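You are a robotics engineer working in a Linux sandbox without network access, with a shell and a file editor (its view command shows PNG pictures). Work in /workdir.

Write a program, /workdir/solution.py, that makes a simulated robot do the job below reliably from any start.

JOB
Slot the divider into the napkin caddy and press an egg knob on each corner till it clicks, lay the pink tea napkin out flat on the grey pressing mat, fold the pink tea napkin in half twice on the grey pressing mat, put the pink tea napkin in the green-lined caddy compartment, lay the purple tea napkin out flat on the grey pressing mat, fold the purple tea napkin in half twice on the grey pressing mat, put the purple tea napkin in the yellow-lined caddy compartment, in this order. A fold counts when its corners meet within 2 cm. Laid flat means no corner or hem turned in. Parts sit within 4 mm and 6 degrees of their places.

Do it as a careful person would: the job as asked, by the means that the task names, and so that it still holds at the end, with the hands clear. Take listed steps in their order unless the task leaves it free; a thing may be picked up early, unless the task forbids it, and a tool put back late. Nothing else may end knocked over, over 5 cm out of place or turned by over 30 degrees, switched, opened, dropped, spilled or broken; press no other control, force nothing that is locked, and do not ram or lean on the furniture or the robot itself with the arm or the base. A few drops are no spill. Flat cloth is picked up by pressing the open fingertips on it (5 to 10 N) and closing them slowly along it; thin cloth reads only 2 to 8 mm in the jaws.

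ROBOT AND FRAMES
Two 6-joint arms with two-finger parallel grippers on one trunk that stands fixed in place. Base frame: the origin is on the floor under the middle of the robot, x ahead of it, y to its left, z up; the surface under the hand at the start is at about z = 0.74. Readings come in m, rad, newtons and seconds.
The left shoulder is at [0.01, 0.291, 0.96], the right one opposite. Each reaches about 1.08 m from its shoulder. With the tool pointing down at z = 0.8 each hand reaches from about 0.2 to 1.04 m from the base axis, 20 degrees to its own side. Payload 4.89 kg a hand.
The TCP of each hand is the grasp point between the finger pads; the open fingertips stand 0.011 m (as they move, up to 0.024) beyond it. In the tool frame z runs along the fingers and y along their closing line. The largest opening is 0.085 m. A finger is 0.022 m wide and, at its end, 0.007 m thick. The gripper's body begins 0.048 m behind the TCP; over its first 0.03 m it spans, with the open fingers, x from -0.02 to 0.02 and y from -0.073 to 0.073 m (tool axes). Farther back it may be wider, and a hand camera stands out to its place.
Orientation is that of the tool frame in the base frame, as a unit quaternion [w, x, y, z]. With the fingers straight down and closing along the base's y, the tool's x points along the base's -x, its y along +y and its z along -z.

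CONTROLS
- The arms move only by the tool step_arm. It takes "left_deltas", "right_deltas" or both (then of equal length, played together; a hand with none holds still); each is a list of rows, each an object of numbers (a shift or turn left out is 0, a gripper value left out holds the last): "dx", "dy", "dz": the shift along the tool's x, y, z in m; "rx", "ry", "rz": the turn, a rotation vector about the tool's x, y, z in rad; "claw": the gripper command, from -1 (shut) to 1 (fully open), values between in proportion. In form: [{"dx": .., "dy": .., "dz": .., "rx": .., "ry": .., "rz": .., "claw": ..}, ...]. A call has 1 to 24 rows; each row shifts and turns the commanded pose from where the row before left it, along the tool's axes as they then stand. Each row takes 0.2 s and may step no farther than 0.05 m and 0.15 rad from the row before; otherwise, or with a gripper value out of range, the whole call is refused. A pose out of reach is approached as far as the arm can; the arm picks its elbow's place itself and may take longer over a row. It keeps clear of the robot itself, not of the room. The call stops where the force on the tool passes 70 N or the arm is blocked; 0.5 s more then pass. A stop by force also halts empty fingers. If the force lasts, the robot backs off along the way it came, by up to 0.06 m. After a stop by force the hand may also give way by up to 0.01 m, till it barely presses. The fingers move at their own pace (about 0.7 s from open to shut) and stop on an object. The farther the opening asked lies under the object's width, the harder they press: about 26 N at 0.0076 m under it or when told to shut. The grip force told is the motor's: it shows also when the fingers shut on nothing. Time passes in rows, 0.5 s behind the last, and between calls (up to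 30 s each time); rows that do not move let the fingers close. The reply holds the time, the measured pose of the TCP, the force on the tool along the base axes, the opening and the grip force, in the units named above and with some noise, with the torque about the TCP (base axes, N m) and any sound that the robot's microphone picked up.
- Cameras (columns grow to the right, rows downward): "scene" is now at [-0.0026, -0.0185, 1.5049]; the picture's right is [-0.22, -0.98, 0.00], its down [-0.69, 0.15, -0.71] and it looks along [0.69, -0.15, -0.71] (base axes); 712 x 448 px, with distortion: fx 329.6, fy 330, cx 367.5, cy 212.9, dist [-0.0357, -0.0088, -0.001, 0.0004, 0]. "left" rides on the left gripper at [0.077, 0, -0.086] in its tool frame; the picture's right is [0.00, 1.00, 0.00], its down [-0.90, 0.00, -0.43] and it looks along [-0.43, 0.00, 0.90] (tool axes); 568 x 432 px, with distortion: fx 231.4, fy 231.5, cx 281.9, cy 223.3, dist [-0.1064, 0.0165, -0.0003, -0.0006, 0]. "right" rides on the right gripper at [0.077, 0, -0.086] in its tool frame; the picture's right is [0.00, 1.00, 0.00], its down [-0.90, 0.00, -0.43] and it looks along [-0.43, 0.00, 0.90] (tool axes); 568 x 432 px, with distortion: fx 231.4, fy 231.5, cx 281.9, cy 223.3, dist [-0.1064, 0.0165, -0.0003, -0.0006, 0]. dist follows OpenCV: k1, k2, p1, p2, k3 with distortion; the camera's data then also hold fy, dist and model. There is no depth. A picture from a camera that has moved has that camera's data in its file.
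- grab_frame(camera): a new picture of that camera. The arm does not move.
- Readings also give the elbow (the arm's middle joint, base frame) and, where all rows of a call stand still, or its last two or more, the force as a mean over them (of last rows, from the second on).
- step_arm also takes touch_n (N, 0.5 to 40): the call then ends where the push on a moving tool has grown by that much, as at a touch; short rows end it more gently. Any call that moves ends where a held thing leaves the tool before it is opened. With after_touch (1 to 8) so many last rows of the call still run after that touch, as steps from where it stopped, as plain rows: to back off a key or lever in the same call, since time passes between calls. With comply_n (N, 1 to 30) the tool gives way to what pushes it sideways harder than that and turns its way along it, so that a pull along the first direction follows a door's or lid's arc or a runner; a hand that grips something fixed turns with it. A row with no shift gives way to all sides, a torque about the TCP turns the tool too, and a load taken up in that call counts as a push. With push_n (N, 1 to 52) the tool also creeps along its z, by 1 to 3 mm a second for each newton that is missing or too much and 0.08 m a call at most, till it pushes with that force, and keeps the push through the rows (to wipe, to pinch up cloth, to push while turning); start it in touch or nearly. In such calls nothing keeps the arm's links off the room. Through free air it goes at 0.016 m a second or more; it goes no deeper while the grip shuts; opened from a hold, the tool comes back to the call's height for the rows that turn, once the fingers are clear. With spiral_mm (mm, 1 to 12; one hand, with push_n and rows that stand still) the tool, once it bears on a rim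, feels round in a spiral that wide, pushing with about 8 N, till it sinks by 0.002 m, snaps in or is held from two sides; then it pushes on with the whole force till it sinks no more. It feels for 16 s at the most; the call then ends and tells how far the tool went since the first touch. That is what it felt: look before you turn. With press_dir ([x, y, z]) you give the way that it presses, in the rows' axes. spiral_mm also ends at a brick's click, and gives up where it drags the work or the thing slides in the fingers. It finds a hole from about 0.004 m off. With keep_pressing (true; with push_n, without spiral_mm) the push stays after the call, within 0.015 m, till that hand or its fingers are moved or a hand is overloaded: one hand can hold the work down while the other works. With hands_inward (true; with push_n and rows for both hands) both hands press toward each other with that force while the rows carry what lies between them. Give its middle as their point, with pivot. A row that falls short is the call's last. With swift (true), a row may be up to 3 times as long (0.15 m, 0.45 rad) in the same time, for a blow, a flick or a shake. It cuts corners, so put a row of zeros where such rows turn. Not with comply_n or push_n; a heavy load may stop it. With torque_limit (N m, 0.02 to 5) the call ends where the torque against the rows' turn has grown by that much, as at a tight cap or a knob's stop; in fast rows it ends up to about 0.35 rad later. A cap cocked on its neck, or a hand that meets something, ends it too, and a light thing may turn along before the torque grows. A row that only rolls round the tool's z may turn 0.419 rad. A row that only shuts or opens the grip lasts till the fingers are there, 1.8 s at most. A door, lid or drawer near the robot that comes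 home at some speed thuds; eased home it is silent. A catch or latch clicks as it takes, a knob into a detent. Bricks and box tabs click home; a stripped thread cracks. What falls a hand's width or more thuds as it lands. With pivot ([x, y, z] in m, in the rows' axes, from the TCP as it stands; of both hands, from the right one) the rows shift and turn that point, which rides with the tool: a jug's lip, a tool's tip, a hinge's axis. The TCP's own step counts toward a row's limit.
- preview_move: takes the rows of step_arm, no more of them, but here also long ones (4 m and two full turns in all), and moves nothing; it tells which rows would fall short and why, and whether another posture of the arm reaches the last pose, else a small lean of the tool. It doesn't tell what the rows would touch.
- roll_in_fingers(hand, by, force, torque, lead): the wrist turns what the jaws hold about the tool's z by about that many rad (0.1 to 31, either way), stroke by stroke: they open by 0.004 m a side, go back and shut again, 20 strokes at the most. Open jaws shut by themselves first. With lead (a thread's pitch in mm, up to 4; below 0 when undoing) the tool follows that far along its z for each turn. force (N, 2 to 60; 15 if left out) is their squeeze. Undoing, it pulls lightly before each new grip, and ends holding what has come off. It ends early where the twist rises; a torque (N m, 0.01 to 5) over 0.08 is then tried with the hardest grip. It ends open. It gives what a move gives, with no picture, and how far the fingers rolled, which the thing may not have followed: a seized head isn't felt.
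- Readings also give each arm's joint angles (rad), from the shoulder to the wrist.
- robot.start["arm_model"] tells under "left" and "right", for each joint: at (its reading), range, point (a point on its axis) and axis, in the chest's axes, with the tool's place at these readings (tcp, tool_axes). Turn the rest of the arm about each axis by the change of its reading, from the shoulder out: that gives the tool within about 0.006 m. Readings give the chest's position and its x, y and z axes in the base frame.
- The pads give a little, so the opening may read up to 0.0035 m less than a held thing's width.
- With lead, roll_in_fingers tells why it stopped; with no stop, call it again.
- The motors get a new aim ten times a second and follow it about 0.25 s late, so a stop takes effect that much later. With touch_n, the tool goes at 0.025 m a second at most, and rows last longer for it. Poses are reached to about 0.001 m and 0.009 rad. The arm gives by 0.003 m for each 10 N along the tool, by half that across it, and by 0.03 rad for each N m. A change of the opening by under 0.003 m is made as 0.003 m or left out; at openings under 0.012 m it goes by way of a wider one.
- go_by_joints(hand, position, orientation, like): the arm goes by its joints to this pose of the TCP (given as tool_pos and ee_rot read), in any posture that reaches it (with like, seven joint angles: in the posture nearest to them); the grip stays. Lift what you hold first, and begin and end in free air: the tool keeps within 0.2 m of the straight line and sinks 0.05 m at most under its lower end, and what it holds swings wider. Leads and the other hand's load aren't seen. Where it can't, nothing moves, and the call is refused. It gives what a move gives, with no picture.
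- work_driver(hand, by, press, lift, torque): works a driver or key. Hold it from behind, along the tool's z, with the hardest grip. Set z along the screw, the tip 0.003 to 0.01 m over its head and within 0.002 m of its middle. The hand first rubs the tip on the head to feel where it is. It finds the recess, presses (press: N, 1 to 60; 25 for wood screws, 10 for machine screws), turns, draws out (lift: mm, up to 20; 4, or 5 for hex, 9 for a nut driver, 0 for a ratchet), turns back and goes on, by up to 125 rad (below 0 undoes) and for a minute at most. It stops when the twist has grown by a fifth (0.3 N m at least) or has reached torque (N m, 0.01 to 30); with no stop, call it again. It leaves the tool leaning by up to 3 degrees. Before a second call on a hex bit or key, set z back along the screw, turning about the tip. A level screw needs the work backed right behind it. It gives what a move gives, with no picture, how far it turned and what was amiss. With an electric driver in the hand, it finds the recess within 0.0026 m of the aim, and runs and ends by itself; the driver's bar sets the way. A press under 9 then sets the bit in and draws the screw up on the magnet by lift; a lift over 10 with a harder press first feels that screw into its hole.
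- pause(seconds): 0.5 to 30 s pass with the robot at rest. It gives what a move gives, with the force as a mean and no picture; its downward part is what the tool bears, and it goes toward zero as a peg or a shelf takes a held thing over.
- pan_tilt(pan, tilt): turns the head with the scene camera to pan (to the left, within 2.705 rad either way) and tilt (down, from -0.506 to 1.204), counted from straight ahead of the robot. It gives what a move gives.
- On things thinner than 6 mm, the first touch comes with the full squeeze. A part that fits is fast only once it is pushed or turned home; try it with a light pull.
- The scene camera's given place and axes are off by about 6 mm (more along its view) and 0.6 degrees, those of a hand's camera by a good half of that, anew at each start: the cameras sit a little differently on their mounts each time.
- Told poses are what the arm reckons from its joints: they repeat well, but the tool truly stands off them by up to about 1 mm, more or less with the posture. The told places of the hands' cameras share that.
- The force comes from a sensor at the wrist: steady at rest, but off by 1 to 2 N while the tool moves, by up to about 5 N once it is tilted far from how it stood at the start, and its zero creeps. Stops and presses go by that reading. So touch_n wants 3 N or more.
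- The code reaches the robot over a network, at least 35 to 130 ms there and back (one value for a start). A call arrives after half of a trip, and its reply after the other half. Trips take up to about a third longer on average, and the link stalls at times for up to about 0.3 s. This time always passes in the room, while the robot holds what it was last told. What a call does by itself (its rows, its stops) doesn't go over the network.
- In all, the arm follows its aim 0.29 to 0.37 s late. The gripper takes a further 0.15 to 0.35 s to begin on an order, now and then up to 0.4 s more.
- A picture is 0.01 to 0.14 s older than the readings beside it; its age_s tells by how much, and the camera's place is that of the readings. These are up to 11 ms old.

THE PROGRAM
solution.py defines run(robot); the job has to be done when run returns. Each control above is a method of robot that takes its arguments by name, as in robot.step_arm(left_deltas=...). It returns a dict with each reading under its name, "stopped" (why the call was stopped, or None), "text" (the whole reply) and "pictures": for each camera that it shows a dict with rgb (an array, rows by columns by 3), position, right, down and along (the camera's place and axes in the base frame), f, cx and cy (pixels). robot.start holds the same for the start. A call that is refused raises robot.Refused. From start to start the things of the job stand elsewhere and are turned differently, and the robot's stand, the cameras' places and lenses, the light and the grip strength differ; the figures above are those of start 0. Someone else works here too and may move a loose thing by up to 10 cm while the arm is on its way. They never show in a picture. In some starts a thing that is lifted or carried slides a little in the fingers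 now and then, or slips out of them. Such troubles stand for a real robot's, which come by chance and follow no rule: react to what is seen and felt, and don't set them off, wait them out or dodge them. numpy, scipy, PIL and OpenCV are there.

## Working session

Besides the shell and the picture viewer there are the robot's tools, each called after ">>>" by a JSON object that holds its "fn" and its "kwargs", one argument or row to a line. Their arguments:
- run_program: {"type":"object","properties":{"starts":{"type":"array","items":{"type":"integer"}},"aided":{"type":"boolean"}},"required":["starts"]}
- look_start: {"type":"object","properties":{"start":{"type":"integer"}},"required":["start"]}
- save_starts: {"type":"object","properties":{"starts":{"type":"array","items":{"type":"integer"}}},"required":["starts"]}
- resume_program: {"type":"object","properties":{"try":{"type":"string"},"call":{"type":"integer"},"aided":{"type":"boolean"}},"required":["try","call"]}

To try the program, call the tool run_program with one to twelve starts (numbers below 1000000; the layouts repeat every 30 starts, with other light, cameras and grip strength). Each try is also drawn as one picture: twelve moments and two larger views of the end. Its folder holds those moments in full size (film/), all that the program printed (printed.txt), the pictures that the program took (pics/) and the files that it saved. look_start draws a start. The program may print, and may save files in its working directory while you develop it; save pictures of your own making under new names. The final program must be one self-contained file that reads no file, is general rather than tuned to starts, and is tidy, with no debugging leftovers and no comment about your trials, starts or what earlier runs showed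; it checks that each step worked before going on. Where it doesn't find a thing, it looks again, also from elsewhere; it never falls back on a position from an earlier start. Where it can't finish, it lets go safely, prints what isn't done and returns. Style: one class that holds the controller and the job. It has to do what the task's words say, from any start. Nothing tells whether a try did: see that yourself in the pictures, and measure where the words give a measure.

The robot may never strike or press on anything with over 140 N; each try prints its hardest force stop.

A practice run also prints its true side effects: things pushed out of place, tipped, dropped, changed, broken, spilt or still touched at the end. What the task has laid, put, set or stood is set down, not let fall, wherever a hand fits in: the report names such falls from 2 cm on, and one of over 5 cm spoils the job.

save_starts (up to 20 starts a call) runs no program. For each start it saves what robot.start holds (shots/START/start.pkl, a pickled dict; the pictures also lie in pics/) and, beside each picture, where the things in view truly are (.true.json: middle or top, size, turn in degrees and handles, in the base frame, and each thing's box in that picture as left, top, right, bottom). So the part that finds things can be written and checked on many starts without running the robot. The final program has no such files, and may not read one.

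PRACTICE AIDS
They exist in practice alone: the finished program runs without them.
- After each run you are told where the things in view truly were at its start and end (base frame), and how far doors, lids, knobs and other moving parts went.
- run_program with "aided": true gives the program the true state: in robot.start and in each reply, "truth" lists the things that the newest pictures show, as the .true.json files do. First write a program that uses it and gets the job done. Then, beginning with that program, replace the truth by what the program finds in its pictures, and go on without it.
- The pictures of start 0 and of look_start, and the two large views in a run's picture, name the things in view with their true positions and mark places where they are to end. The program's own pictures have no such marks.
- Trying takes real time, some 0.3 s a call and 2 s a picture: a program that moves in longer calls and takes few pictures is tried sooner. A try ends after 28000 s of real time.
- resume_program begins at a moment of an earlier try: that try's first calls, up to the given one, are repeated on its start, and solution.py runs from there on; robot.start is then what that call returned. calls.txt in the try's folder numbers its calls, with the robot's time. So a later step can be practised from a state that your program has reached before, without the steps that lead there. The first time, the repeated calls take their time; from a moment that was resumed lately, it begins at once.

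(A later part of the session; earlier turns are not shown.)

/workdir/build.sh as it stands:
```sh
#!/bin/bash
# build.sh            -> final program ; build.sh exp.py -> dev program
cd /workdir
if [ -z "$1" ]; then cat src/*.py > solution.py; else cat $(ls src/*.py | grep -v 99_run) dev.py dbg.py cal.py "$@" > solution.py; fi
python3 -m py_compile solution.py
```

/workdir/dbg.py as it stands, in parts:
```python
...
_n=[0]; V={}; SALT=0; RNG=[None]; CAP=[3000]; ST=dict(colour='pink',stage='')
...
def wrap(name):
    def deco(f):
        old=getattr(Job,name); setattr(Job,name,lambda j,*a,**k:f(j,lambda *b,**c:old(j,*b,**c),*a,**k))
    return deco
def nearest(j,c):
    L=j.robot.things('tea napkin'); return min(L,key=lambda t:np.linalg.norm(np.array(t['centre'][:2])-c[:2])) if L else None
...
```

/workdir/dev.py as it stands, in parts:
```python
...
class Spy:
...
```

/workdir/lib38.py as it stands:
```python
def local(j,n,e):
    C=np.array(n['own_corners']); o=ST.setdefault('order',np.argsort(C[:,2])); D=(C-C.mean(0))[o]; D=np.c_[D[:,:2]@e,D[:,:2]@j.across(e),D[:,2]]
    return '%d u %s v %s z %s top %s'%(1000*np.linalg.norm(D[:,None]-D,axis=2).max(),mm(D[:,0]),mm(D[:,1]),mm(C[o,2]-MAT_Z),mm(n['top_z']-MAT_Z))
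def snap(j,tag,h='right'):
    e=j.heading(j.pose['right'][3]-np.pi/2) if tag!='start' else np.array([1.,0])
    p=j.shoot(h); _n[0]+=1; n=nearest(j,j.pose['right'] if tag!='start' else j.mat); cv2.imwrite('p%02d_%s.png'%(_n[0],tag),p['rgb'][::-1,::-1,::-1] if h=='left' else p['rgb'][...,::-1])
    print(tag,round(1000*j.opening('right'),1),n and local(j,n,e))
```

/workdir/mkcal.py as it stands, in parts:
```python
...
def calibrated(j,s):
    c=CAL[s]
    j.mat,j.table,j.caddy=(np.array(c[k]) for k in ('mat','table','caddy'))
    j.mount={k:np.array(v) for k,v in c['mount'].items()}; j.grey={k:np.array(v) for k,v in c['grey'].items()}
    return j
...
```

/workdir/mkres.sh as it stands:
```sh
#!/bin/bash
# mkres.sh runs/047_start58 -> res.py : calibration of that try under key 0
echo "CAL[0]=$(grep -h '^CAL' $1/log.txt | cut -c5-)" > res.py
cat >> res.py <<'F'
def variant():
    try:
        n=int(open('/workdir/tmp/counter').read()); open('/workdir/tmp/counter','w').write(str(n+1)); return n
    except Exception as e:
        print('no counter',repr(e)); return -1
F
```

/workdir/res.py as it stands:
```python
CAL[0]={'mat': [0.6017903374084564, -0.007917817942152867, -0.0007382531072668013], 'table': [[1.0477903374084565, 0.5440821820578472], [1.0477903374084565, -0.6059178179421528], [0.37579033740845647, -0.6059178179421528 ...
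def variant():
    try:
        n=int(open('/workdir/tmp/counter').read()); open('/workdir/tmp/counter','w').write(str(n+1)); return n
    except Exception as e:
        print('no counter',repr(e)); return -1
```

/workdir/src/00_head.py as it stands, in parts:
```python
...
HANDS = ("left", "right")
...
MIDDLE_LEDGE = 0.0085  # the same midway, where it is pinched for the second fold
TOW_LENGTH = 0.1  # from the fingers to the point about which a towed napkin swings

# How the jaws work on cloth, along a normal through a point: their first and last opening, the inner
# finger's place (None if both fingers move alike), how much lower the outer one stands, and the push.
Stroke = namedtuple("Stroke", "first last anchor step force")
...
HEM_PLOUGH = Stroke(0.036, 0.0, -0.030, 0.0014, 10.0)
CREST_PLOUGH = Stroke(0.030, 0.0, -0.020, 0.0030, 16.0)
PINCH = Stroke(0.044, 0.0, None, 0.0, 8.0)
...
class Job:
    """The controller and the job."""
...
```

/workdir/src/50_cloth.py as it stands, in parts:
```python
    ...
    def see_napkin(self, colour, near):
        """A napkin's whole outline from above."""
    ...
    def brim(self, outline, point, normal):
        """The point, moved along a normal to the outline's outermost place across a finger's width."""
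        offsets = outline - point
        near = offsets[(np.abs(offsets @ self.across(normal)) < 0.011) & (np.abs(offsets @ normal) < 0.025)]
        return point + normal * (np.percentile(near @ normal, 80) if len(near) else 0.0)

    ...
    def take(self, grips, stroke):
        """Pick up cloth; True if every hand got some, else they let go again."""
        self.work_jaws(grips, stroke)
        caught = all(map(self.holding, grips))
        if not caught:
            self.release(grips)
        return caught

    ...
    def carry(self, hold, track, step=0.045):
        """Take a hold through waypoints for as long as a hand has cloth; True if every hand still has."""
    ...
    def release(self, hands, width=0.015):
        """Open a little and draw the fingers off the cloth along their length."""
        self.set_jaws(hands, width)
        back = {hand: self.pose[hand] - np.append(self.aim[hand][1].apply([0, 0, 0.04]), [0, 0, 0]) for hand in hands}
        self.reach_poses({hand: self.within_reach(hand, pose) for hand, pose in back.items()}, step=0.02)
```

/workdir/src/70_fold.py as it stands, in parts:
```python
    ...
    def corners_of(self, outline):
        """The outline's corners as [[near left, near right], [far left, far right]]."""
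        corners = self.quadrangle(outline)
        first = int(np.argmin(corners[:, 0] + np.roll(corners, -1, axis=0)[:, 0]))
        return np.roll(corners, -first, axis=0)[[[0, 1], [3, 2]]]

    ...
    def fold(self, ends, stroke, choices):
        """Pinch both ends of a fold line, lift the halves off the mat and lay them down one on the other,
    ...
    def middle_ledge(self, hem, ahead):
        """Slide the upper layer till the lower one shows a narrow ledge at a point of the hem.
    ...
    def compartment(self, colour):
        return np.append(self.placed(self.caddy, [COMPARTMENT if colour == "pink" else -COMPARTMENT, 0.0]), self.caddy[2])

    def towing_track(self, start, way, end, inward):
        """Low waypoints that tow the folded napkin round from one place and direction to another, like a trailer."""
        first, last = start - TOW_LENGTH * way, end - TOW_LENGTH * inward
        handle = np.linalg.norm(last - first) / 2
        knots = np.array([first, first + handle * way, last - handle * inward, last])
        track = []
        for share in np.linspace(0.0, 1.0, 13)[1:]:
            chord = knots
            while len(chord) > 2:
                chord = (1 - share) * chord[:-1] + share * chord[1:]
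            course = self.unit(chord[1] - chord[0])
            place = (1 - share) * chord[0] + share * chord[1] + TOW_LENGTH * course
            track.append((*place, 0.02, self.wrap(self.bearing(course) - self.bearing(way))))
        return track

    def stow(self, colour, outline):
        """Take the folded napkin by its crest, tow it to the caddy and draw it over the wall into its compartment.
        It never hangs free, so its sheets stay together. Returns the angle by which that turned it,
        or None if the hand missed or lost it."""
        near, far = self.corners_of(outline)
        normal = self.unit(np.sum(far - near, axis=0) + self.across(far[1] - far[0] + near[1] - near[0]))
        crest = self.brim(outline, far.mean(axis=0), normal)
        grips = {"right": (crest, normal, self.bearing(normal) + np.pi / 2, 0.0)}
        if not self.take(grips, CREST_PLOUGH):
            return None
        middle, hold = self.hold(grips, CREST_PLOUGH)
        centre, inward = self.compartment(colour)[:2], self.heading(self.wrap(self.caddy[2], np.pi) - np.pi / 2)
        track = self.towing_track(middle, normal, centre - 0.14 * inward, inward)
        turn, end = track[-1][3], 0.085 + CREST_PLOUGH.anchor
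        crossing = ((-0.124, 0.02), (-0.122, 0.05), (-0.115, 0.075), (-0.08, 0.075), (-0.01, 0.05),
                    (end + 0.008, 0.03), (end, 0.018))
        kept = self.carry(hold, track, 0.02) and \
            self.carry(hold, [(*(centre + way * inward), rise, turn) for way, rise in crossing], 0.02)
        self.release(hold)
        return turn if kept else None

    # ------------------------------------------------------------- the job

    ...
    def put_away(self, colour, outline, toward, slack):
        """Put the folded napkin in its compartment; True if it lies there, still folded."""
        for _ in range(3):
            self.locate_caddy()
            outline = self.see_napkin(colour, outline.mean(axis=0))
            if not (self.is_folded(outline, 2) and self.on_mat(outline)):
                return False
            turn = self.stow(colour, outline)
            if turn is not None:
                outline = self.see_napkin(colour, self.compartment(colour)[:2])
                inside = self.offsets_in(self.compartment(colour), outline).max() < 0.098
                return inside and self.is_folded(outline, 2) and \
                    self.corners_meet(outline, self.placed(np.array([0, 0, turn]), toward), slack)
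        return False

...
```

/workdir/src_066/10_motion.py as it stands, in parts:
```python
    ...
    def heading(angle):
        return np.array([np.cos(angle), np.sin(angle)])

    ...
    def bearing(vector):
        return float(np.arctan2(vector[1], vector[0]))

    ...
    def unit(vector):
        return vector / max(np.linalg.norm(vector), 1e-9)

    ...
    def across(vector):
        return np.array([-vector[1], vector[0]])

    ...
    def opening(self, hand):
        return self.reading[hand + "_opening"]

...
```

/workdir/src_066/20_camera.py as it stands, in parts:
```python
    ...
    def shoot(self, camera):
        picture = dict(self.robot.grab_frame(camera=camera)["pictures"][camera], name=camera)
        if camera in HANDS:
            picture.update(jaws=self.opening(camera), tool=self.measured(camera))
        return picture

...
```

View /workdir/tmp/m.png

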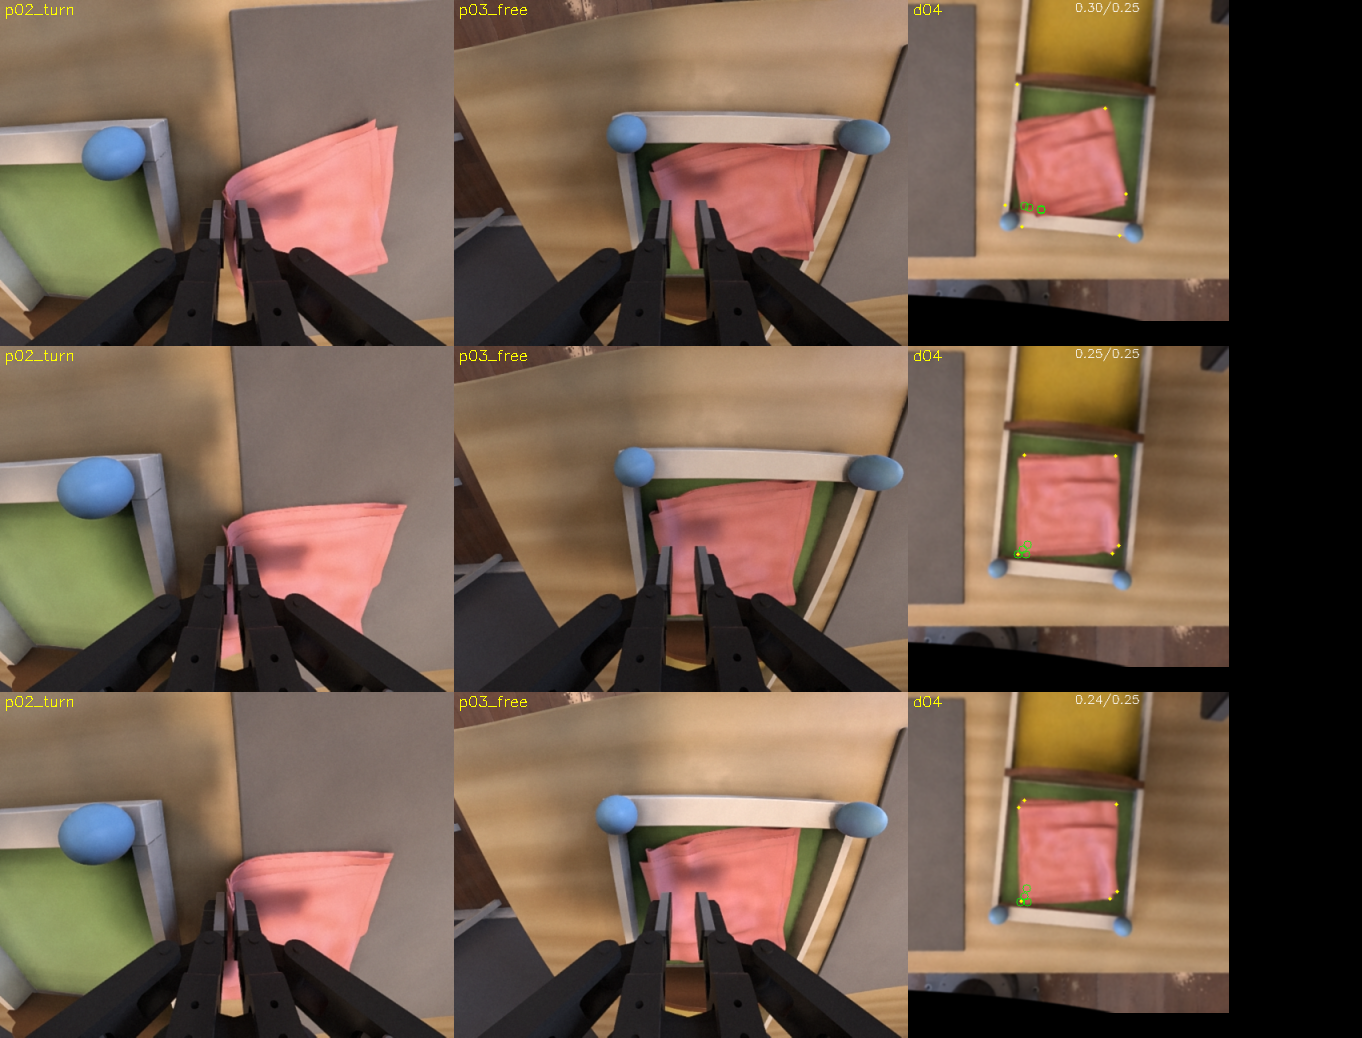

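```bash
cd /workdir; python3 - <<'E'
p='src/00_head.py'; s=open(p).read()
s=s.replace("CREST_PLOUGH = Stroke(0.030, 0.0, -0.020, 0.0030, 16.0)","CREST_PLOUGH = Stroke(0.046, 0.0, -0.034, 0.0010, 10.0)")
s=s.replace("TOW_LENGTH = 0.1  # from the fingers to the point about which a towed napkin swings\n","TOW_LENGTH = 0.1  # from the fingers to the point about which a towed napkin swings\nTOW_OFFSET, TOW_LAG = 0.037, 0.08  # it is held so far beside its middle, and then lags askew by this angle\n")
open(p,'w').write(s)
p='src/70_fold.py'; s=open(p).read()
a=s.index("    def stow("); b=s.index("    # ------------------------------------------------------------- the job")
s=s[:a]+'''    def stow(self, colour, outline, toward):
        """Take the folded napkin by its crest, ahead of its open corner, tow it to the caddy and draw it over the wall
        into its compartment. It never hangs free, so its sheets stay together. Returns the angle by which that
        turned it, or None if the hand missed or lost it."""
        near, far = self.corners_of(outline)
        normal = self.unit(np.sum(far - near, axis=0) + self.across(far[1] - far[0] + near[1] - near[0]))
        side = np.sign(toward[1])
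        crest = self.brim(outline, far.mean(axis=0) + side * TOW_OFFSET * self.across(normal), normal)
        grips = {"right": (crest, normal, self.bearing(normal) + np.pi / 2, 0.0)}
        if not self.take(grips, CREST_PLOUGH):
            return None
        middle, hold = self.hold(grips, CREST_PLOUGH)
        inward = self.heading(self.wrap(self.caddy[2], np.pi) - np.pi / 2)
        lane = self.compartment(colour)[:2] + side * TOW_OFFSET * self.across(inward)
        track = self.towing_track(middle, normal, lane - 0.14 * inward, inward)
        turn, end = track[-1][3], 0.085 + CREST_PLOUGH.anchor
        crossing = ((-0.124, 0.02), (-0.122, 0.05), (-0.115, 0.075), (-0.08, 0.075), (-0.01, 0.05),
                    (end + 0.008, 0.03), (end, 0.018))
        kept = self.carry(hold, track, 0.02) and \\
            self.carry(hold, [(*(lane + way * inward), rise, turn + side * TOW_LAG) for way, rise in crossing], 0.02)
        self.release(hold)
        return turn if kept else None

'''+s[b:]
s=s.replace("track.append((*place, 0.02, self.wrap","track.append((*place, 0.011, self.wrap").replace("turn = self.stow(colour, outline)","turn = self.stow(colour, outline, toward)")
open(p,'w').write(s)
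E
grep -n -B3 -A6 "^SEE 12" runs/066_start115/log.txt | cut -c1-120; head -5 runs/066_start115/calls.txt; awk '$0~/ 4[0-3][0-9]\./' runs/066_start115/calls.txt | tail -22 | cut -c1-100
```

```text
216-STEP square_up True t=419/867 {}
217-  . t=423.4/870 n19 l 0.4626 0.5602 1.0812 f+0.1-0.6+0.2 o84.8 g0  
218-  . t=426.1/871 n10 r 0.6369 -0.1442 1.0691 f-0.3-1.1+0.3 o85.3 g0  
219:SEE 12 pink square 0.52 0.51 box [308, 154] top 0.756 PAIRS [[5, 5, 6], [-5, -8, 2]]
220-  . t=428.9/875 n9 r 0.5682 -0.1628 0.7988 f+0.9-0.7+0.4 o85.3 g0  
221-PEEK 13 fold2 PAIRS [[5, 5, 6], [-5, -8, 2]]
222-HEM 0 1 9
223-  . t=432.6/879 n15 r 0.4594 -0.5598 1.0788 f-0.3-0.7-0.8 o85.3 g0  
224-  . t=438.7/885 n24 l 0.6792 -0.0152 0.8503 f+0.2+0.0+0.6 o58.0 g0 r 0.4527 -0.2978 0.8498 f-1.4-1.7+0.3 o58.5 g0  
225-  . t=440.5/887 n6 l 0.6377 -0.1611 0.8366 f-0.2-0.3+0.6 o58.0 g0 r 0.5027 -0.1644 0.8362 f-1.5-1.0+0.4 o58.5 g0  
1 3.1 s step_arm
2 3.1 s grab_frame
3 8.2 s step_arm
4 8.2 s grab_frame
5 11.8 s step_arm
204 403.0 s step_arm
205 403.1 s grab_frame
206 403.1 s grab_frame
207 407.7 s step_arm
208 409.1 s step_arm
209 410.3 s step_arm
210 412.8 s step_arm
211 414.0 s step_arm
212 418.8 s step_arm
213 418.9 s grab_frame
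214 418.9 s grab_frame
215 423.4 s step_arm
216 426.1 s step_arm
217 426.1 s grab_frame
218 428.9 s step_arm
219 429.0 s grab_frame
220 432.6 s step_arm
221 438.7 s step_arm
```

```bash
cd /workdir; ./mkres.sh runs/066_start115; cat > e41.py <<'E'
# (contact shift inward, hem lean, force, width, extra ledge)
VAR=[(0,.27,8.,.058,0),(.003,.27,8.,.058,0),(0,.27,8.,.07,0),(0.,.45,8.,.058,0),(0,.27,14.,.058,0),(0,.27,8.,.058,.004)]
def zoom(j,tag,h):
    p=j.shoot(h); _n[0]+=1; im=p['rgb'][230:370,212:352]; cv2.imwrite('z%02d_%s.png'%(_n[0],tag),cv2.resize(im,None,fx=2.8,fy=2.8,interpolation=cv2.INTER_CUBIC)[...,::-1])
def run(robot):
    global MIDDLE_LEDGE
    r=Spy(robot); j=calibrated(Job(r),0); n=variant(); shift,lean,force,width,extra=VAR[n]; print(VAR[n]); MIDDLE_LEDGE=.0085+extra
    outline=j.see_napkin('pink',j.mat[:2]); near,far=j.corners_of(outline)
    ahead=j.across(j.unit(near[1]-near[0])); hem=j.brim(outline,near.mean(axis=0),-ahead); spine=j.brim(outline,hem+(far.mean(axis=0)-hem)@ahead*ahead,ahead)
    ledge=j.middle_ledge(hem,ahead)
    take,carry=j.take,j.carry
    def t(*a):
        ok=take(*a); print('bite',ST['bite']); zoom(j,'up','right'); return ok
    def c(hold,track,*a):
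        ok=carry(hold,track[:3] if len(track)==4 else track,*a)
        if len(track)==4: zoom(j,'hang','right'); print('hang',[round(1000*j.opening(h),1) for h in HANDS]); ok=carry(hold,track[3:],*a)
        return ok
    j.take,j.carry=t,c
    j.fold([spine-.0155*ahead,ledge+(.0098+shift+.011*(np.cos(lean)-np.cos(.27)))*ahead],Stroke(width,0.,None,0.,force),[(.27,lean)])
    j.see_napkin('pink',j.mat[:2]); print(local(j,nearest(j,j.mat),np.array([1.,0])))
E
echo 0 > tmp/counter; ./build.sh res.py lib38.py e41.py
```

```text
(no output)
```

```bash
cd /workdir && ls && cat e41.py
```

```text
__pycache__
build.sh
cal.py
cam.py
col.py
dbg.py
dbg_old.py
dev.py
devlib.py
e1.py
e10.py
e11.py
e12.py
e13.py
e14.py
e15.py
e16.py
e17.py
e18.py
e19.py
e2.py
e20.py
e21.py
e22.py
e23.py
e24.py
e25.py
e26.py
e3.py
e30.py
e31.py
e32.py
e33.py
e34.py
e35.py
e36.py
e37.py
e38.py
e39.py
e4.py
e40.py
e41.py
e5.py
e6.py
e7.py
e8.py
e9.py
fake.py
grips.py
h.py
last.sh
lg.sh
lib10.py
lib38.py
lib8.py
lib9.py
log.txt
mkcal.py
mkres.sh
mont.py
off.py
off2.py
pics
res.py
runs
s2.py
s3.py
s4.py
seq.py
shots
solution.py
src
src_047
src_053
src_058
src_066
start0
sum.sh
t1.py
t10.py
t11.py
t12.py
t13.py
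t14.py
t15.py
t16.py
t17.py
t18.py
t19.py
t2.py
t20.py
t21.py
t22.py
t23.py
t24.py
t25.py
t26.py
t27.py
t28.py
t29.py
t3.py
t30.py
t31.py
t32.py
t33.py
t34.py
t35.py
t36.py
t37.py
t38.py
t39.py
t4.py
t40.py
t41.py
t42.py
t43.py
t44.py
t45.py
t46.py
t47.py
t48.py
t49.py
t5.py
t50.py
t51.py
t52.py
t53.py
t54.py
t55.py
t56.py
t6.py
t7.py
t8.py
t9.py
tmp
truth.py
# (contact shift inward, hem lean, force, width, extra ledge)
VAR=[(0,.27,8.,.058,0),(.003,.27,8.,.058,0),(0,.27,8.,.07,0),(0.,.45,8.,.058,0),(0,.27,14.,.058,0),(0,.27,8.,.058,.004)]
def zoom(j,tag,h):
    p=j.shoot(h); _n[0]+=1; im=p['rgb'][230:370,212:352]; cv2.imwrite('z%02d_%s.png'%(_n[0],tag),cv2.resize(im,None,fx=2.8,fy=2.8,interpolation=cv2.INTER_CUBIC)[...,::-1])
def run(robot):
    global MIDDLE_LEDGE
    r=Spy(robot); j=calibrated(Job(r),0); n=variant(); shift,lean,force,width,extra=VAR[n]; print(VAR[n]); MIDDLE_LEDGE=.0085+extra
    outline=j.see_napkin('pink',j.mat[:2]); near,far=j.corners_of(outline)
    ahead=j.across(j.unit(near[1]-near[0])); hem=j.brim(outline,near.mean(axis=0),-ahead); spine=j.brim(outline,hem+(far.mean(axis=0)-hem)@ahead*ahead,ahead)
    ledge=j.middle_ledge(hem,ahead)
    take,carry=j.take,j.carry
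    def t(*a):
        ok=take(*a); print('bite',ST['bite']); zoom(j,'up','right'); return ok
    def c(hold,track,*a):
        ok=carry(hold,track[:3] if len(track)==4 else track,*a)
        if len(track)==4: zoom(j,'hang','right'); print('hang',[round(1000*j.opening(h),1) for h in HANDS]); ok=carry(hold,track[3:],*a)
        return ok
    j.take,j.carry=t,c
    j.fold([spine-.0155*ahead,ledge+(.0098+shift+.011*(np.cos(lean)-np.cos(.27)))*ahead],Stroke(width,0.,None,0.,force),[(.27,lean)])
    j.see_napkin('pink',j.mat[:2]); print(local(j,nearest(j,j.mat),np.array([1.,0])))
```

```bash
cd /workdir && cat src/70_fold.py
```

```text
    # -------------------------------------------------------------- folding

    def corners_of(self, outline):
        """The outline's corners as [[near left, near right], [far left, far right]]."""
        corners = self.quadrangle(outline)
        first = int(np.argmin(corners[:, 0] + np.roll(corners, -1, axis=0)[:, 0]))
        return np.roll(corners, -first, axis=0)[[[0, 1], [3, 2]]]

    def is_folded(self, outline, times):
        """Whether an outline has the shape of the napkin folded in half so many times."""
        excess = 2 * self.box(outline)[1] - NAPKIN / np.array([times, 2])
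        return np.all(np.abs(excess - 0.004) < 0.028) and abs(self.spread(outline) * 2 ** times - 1.02) < 0.17

    def fold(self, ends, stroke, choices):
        """Pinch both ends of a fold line, lift the halves off the mat and lay them down one on the other,
        the crest ahead. Returns the hand that had the first end, or None if a hand missed or lost the cloth."""
        x = np.clip(0.64, self.mat[0] - 0.02, self.mat[0] + 0.13)
        for hand, points in zip(HANDS, (ends, ends[::-1])):
            turn = self.wrap(np.pi / 2 - self.bearing(points[0] - points[1]))
            track = partial(self.drag_track, turn=turn, length=NAPKIN / 2, x=x, y=self.mat[1], tilt=CREST_TILT)
            grips = self.pair_grips(points, self.across(self.unit(points[0] - points[1])), stroke, track, choices)
            if grips and abs(turn) < 2.0:
                self.park()
                return hand if self.drag(grips, stroke, track) else None
        return None

    def fold_first(self, outline):
        """Fold the near half onto the far one, a little short of it."""
        near, far = self.corners_of(outline)
        outward = self.unit(near[0] + far[0] - near[1] - far[1])
        points = []
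        for hand, start, end in zip(HANDS, near, far):
            half = (NAPKIN + np.linalg.norm(end - start)) / 4
            middle = start + (half - LEDGE / 2 - 0.001) * self.unit(end - start)
            points.append(self.brim(outline, middle, SIDE[hand] * outward) - 0.016 * SIDE[hand] * outward)
        return self.fold(points, PINCH, LEANS)

    def square_up(self, outline):
        """Slide the halved napkin's upper layer till its corners lie just short of the lower ones; True if they meet."""
        near, far = self.corners_of(outline)
        ahead = self.across(self.unit(near[1] - near[0]))
        left, apart = self.across(ahead), np.inf
        inward = np.array([-left, left])
        for attempt in range(4):
            places = dict(zip(HANDS, near + 0.035 * inward + 0.015 * ahead))
            pictures = self.peek(places, 0.16 - 0.012 * (attempt % 2), self.bearing(ahead))
            behind, beside = np.transpose([self.corner_gaps(picture, corner, (ahead, way))
                                           for picture, corner, way in zip(pictures, near, inward)])
            if np.isnan(behind).any():
                continue
            beside = np.nan_to_num(beside)
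            overshoot = np.clip(2 * (far - near) @ ahead - NAPKIN, 0.0, 0.02) * (behind < 0.002) * (attempt == 0)
            back, aside = LEDGE - behind + overshoot, beside[0] - beside[1]
            apart = np.hypot(behind, np.maximum(beside, abs(aside))).max()
            if attempt == 3 or max(*np.abs(back), abs(aside)) < 0.004:
                break
            points = near + (np.maximum(behind, 0)[:, None] + 0.028) * ahead + 0.025 * inward - aside / 2 * left
            self.nudge(self.pair_grips(points, ahead, NUDGE), 1.1 * (np.outer(back, ahead) + aside * left))
        return apart < 0.018

    def middle_ledge(self, hem, ahead):
        """Slide the upper layer till the lower one shows a narrow ledge at a point of the hem.
        Returns the place on that ledge for a fingertip, or None."""
        left = self.across(ahead)
        for attempt in range(3):
            picture, = self.peek({"right": hem + 0.01 * ahead}, 0.15 - 0.01 * attempt, self.bearing(ahead))
            lines = np.array(self.hem_lines(picture, hem - 0.034 * left, left, ahead, 0.068))
            brim, upper = np.median(lines[:, np.r_[:9, -9:0]], axis=1)
            wanting = MIDDLE_LEDGE - (upper - brim)
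            if abs(wanting) < 0.0035 or attempt == 2:
                break
            if not np.isnan(upper):
                grips = self.lone_grip(hem + (upper + 0.02) * ahead, ahead, NUDGE)
                self.nudge(grips, [(wanting + 0.0015 * np.sign(wanting)) * ahead])
        return None if np.isnan(upper) else hem + max(upper - 0.004, (brim + upper) / 2) * ahead

    def fold_second(self, outline):
        """Fold the halved napkin across, with one pinch at its spine and one on the ledge of its lower layer,
        which gathers the upper layer too. Returns the hand that had the spine, or None."""
        near, far = self.corners_of(outline)
        ahead = self.across(self.unit(near[1] - near[0]))
        hem = self.brim(outline, near.mean(axis=0), -ahead)
        spine = self.brim(outline, hem + (far.mean(axis=0) - hem) @ ahead * ahead, ahead)
        ledge = self.middle_ledge(hem, ahead)
        if ledge is None:
            return None
        return self.fold([spine - 0.0155 * ahead, ledge + 0.0098 * ahead], WIDE_PINCH,
                         [leans for leans in LEANS if min(leans) > 0.2])

    def corners_meet(self, outline, toward, slack):
        """Whether the quartered napkin's four sheets meet at its open corner, which lies toward a direction.
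        A sheet out of place makes the outline too large, notches its corner or leaves a gap beside the top sheet."""
        corners = self.quadrangle(outline)
        index = int(np.argmax(corners @ toward))
        corner = corners[index]
        ways = np.array([self.unit(corners[index - step] - corner) for step in (1, 3)])
        notch = np.min((outline - corner) @ self.unit(ways.sum(axis=0)))
        if notch > 0.0095 + slack or 2 * self.box(outline)[1].max() > 0.168 + slack:
            return False
        hand, place = "left" if corner[1] > 0.0 else "right", corner + 0.035 * ways.sum(axis=0)
        for turn in (0.0, 0.4, -0.4):
            picture, = self.peek({hand: place}, 0.165, self.outward(hand, place) + turn)
            spread = self.corner_spread(picture, corner, ways)
            if not np.isnan(spread):
                return spread < 0.016 + slack
        return False

    # -------------------------------------------------------------- stowing

    def compartment(self, colour):
        return np.append(self.placed(self.caddy, [COMPARTMENT if colour == "pink" else -COMPARTMENT, 0.0]), self.caddy[2])

    def towing_track(self, start, way, end, inward):
        """Low waypoints that tow the folded napkin round from one place and direction to another, like a trailer."""
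        first, last = start - TOW_LENGTH * way, end - TOW_LENGTH * inward
        handle = np.linalg.norm(last - first) / 2
        knots = np.array([first, first + handle * way, last - handle * inward, last])
        track = []
        for share in np.linspace(0.0, 1.0, 13)[1:]:
            chord = knots
            while len(chord) > 2:
                chord = (1 - share) * chord[:-1] + share * chord[1:]
            course = self.unit(chord[1] - chord[0])
            place = (1 - share) * chord[0] + share * chord[1] + TOW_LENGTH * course
            track.append((*place, 0.011, self.wrap(self.bearing(course) - self.bearing(way))))
        return track

    def stow(self, colour, outline, toward):
        """Take the folded napkin by its crest, ahead of its open corner, tow it to the caddy and draw it over the wall
        into its compartment. It never hangs free, so its sheets stay together. Returns the angle by which that
        turned it, or None if the hand missed or lost it."""
        near, far = self.corners_of(outline)
        normal = self.unit(np.sum(far - near, axis=0) + self.across(far[1] - far[0] + near[1] - near[0]))
        side = np.sign(toward[1])
        crest = self.brim(outline, far.mean(axis=0) + side * TOW_OFFSET * self.across(normal), normal)
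        grips = {"right": (crest, normal, self.bearing(normal) + np.pi / 2, 0.0)}
        if not self.take(grips, CREST_PLOUGH):
            return None
        middle, hold = self.hold(grips, CREST_PLOUGH)
        inward = self.heading(self.wrap(self.caddy[2], np.pi) - np.pi / 2)
        lane = self.compartment(colour)[:2] + side * TOW_OFFSET * self.across(inward)
        track = self.towing_track(middle, normal, lane - 0.14 * inward, inward)
        turn, end = track[-1][3], 0.085 + CREST_PLOUGH.anchor
        crossing = ((-0.124, 0.02), (-0.122, 0.05), (-0.115, 0.075), (-0.08, 0.075), (-0.01, 0.05),
                    (end + 0.008, 0.03), (end, 0.018))
        kept = self.carry(hold, track, 0.02) and \
            self.carry(hold, [(*(lane + way * inward), rise, turn + side * TOW_LAG) for way, rise in crossing], 0.02)
        self.release(hold)
        return turn if kept else None

    # ------------------------------------------------------------- the job

    def fold_twice(self, colour, outline, slack):
        """Fold the flat napkin into a quarter; returns its outline and the direction of its open corner, or None."""
        if not self.fold_first(outline):
            return None
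        outline = self.see_napkin(colour, self.mat[:2])
        if not (self.is_folded(outline, 1) and self.on_mat(outline) and self.square_up(outline)):
            return None
        hand = self.fold_second(self.see_napkin(colour, outline.mean(axis=0)))
        if not hand:
            return None
        outline, toward = self.see_napkin(colour, outline.mean(axis=0)), np.array([-1.0, -SIDE[hand]])
        if self.is_folded(outline, 2) and self.on_mat(outline) and self.corners_meet(outline, toward, slack):
            return outline, toward
        return None

    def put_away(self, colour, outline, toward, slack):
        """Put the folded napkin in its compartment; True if it lies there, still folded."""
        for _ in range(3):
            self.locate_caddy()
            outline = self.see_napkin(colour, outline.mean(axis=0))
            if not (self.is_folded(outline, 2) and self.on_mat(outline)):
                return False
            turn = self.stow(colour, outline, toward)
            if turn is not None:
                outline = self.see_napkin(colour, self.compartment(colour)[:2])
                inside = self.offsets_in(self.compartment(colour), outline).max() < 0.098
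                return inside and self.is_folded(outline, 2) and \
                    self.corners_meet(outline, self.placed(np.array([0, 0, turn]), toward), slack)
        return False

    def do_napkin(self, colour):
        """Flatten, fold and stow a napkin, beginning anew whenever a check fails."""
        near = None
        for slack in np.linspace(0.0, 0.004, 8):
            folded = self.fold_twice(colour, self.flatten(colour, near), slack)
            if folded and self.put_away(colour, *folded, slack):
                return
            near = self.napkin_place
        raise self.Stuck(f"the {colour} napkin did not stay folded")

    def set_down(self):
        """Lower whatever the hands hold onto the mat and let go of it."""
        for hand in filter(self.holding, HANDS):
            self.resync(hand)
            over = self.pose[hand].copy()
            over[:2] = self.mat[:2] + [0.0, SIDE[hand] * 0.1]
            self.travel({hand: self.within_reach(hand, over)})
            self.move({hand: [self.shifted(hand, MAT_Z - self.height(hand))]}, touch_n=4.0)
            self.let_go(hand, min(self.opening(hand) + 0.02, JAW))

    def run(self):
        steps = [("finding the mat", self.survey), ("slotting the divider", self.slot_divider),
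                 ("pressing the egg knobs on", self.fit_eggs)]
        steps += [(f"flattening, folding and stowing the {colour} napkin", partial(self.do_napkin, colour))
                  for colour in ("pink", "purple")]
        for index, (_, step) in enumerate(steps):
            try:
                step()
            except (self.Stuck, self.robot.Refused) as trouble:
                print(f"Stopped: {trouble}. Not done: {'; '.join(name for name, _ in steps[index:])}.")
                self.set_down()
                break
        else:
            print("The caddy is assembled and both napkins lie folded in their compartments.")
        self.park()
```

>>> {"fn": "resume_program", "kwargs": {
  "try": "runs/066_start115",
  "call": 217,
  "aided": true
}}

```text
start 115: the program ran to its end; ended at 471 s after 21 calls; force stops 0; side effects: none; picture: runs/076_start115/film.png
truly, at the start (base frame, m): napkin caddy middle [0.648, -0.555, 0.76], turned 92.0 degrees; caddy divider middle [0.552, -0.143, 0.771], turned -88.0 degrees; egg knob middle [0.64, -0.166, 0.76], turned -18.0 degrees; egg knob middle [0.584, -0.308, 0.76], turned -5.0 degrees; egg knob middle [0.479, -0.265, 0.76], turned -18.0 degrees; egg knob middle [0.658, -0.115, 0.76], turned -76.0 degrees; tea napkin middle [0.49, 0.192, 0.757], its own corners [[0.531, 0.292, 0.741], [0.503, 0.184, 0.741], [0.466, 0.079, 0.741], [0.483, 0.156, 0.768]], 19% lying open; grey pressing mat top [0.603, -0.158, 0.745], turned -90.0 degrees; green-lined caddy compartment top [0.744, -0.552, 0.748], turned 92.0 degrees; tea napkin middle [0.804, 0.157, 0.756], its own corners [[0.689, 0.162, 0.75], [0.777, 0.122, 0.741], [0.911, 0.125, 0.741], [0.791, 0.249, 0.745]], 24%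 lying open; yellow-lined caddy compartment top [0.552, -0.558, 0.748], turned 92.0 degrees
truly, at the end (base frame, m): napkin caddy middle [0.647, -0.557, 0.76], turned 92.0 degrees; caddy divider middle [0.647, -0.556, 0.778], turned -88.0 degrees; egg knob middle [0.448, -0.479, 0.788], turned -63.0 degrees; egg knob middle [0.846, -0.634, 0.788], turned -25.0 degrees; egg knob middle [0.84, -0.466, 0.788], turned -36.0 degrees; egg knob middle [0.454, -0.647, 0.788], turned -121.0 degrees; tea napkin middle [0.586, -0.152, 0.749], its own corners [[0.516, -0.221, 0.755], [0.521, -0.216, 0.746], [0.498, -0.21, 0.75], [0.522, -0.224, 0.755]], 27% lying open; grey pressing mat top [0.603, -0.158, 0.745], turned -90.0 degrees; green-lined caddy compartment top [0.743, -0.553, 0.748], turned 92.0 degrees; tea napkin middle [0.804, 0.157, 0.756], its own corners [[0.689, 0.162, 0.75], [0.777, 0.122, 0.741], [0.911, 0.125, 0.741], [0.791, 0.249, 0.745]], 24% lying open; yellow-lined caddy compartment top [0.551, -0.56, 0.748], turned 92.0 degrees; twig nest middle [0.625, 0.79, 0.747], turned -90.0 degrees
(0, 0.27, 8.0, 0.058, 0)
bite [(2.3, 29), (9.1, 26)]
hang [2.3, 3.1]
28 u [7, -16, 2, 8] v [2, 8, -3, -6] z [1, 5, 10, 10] top 19
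```

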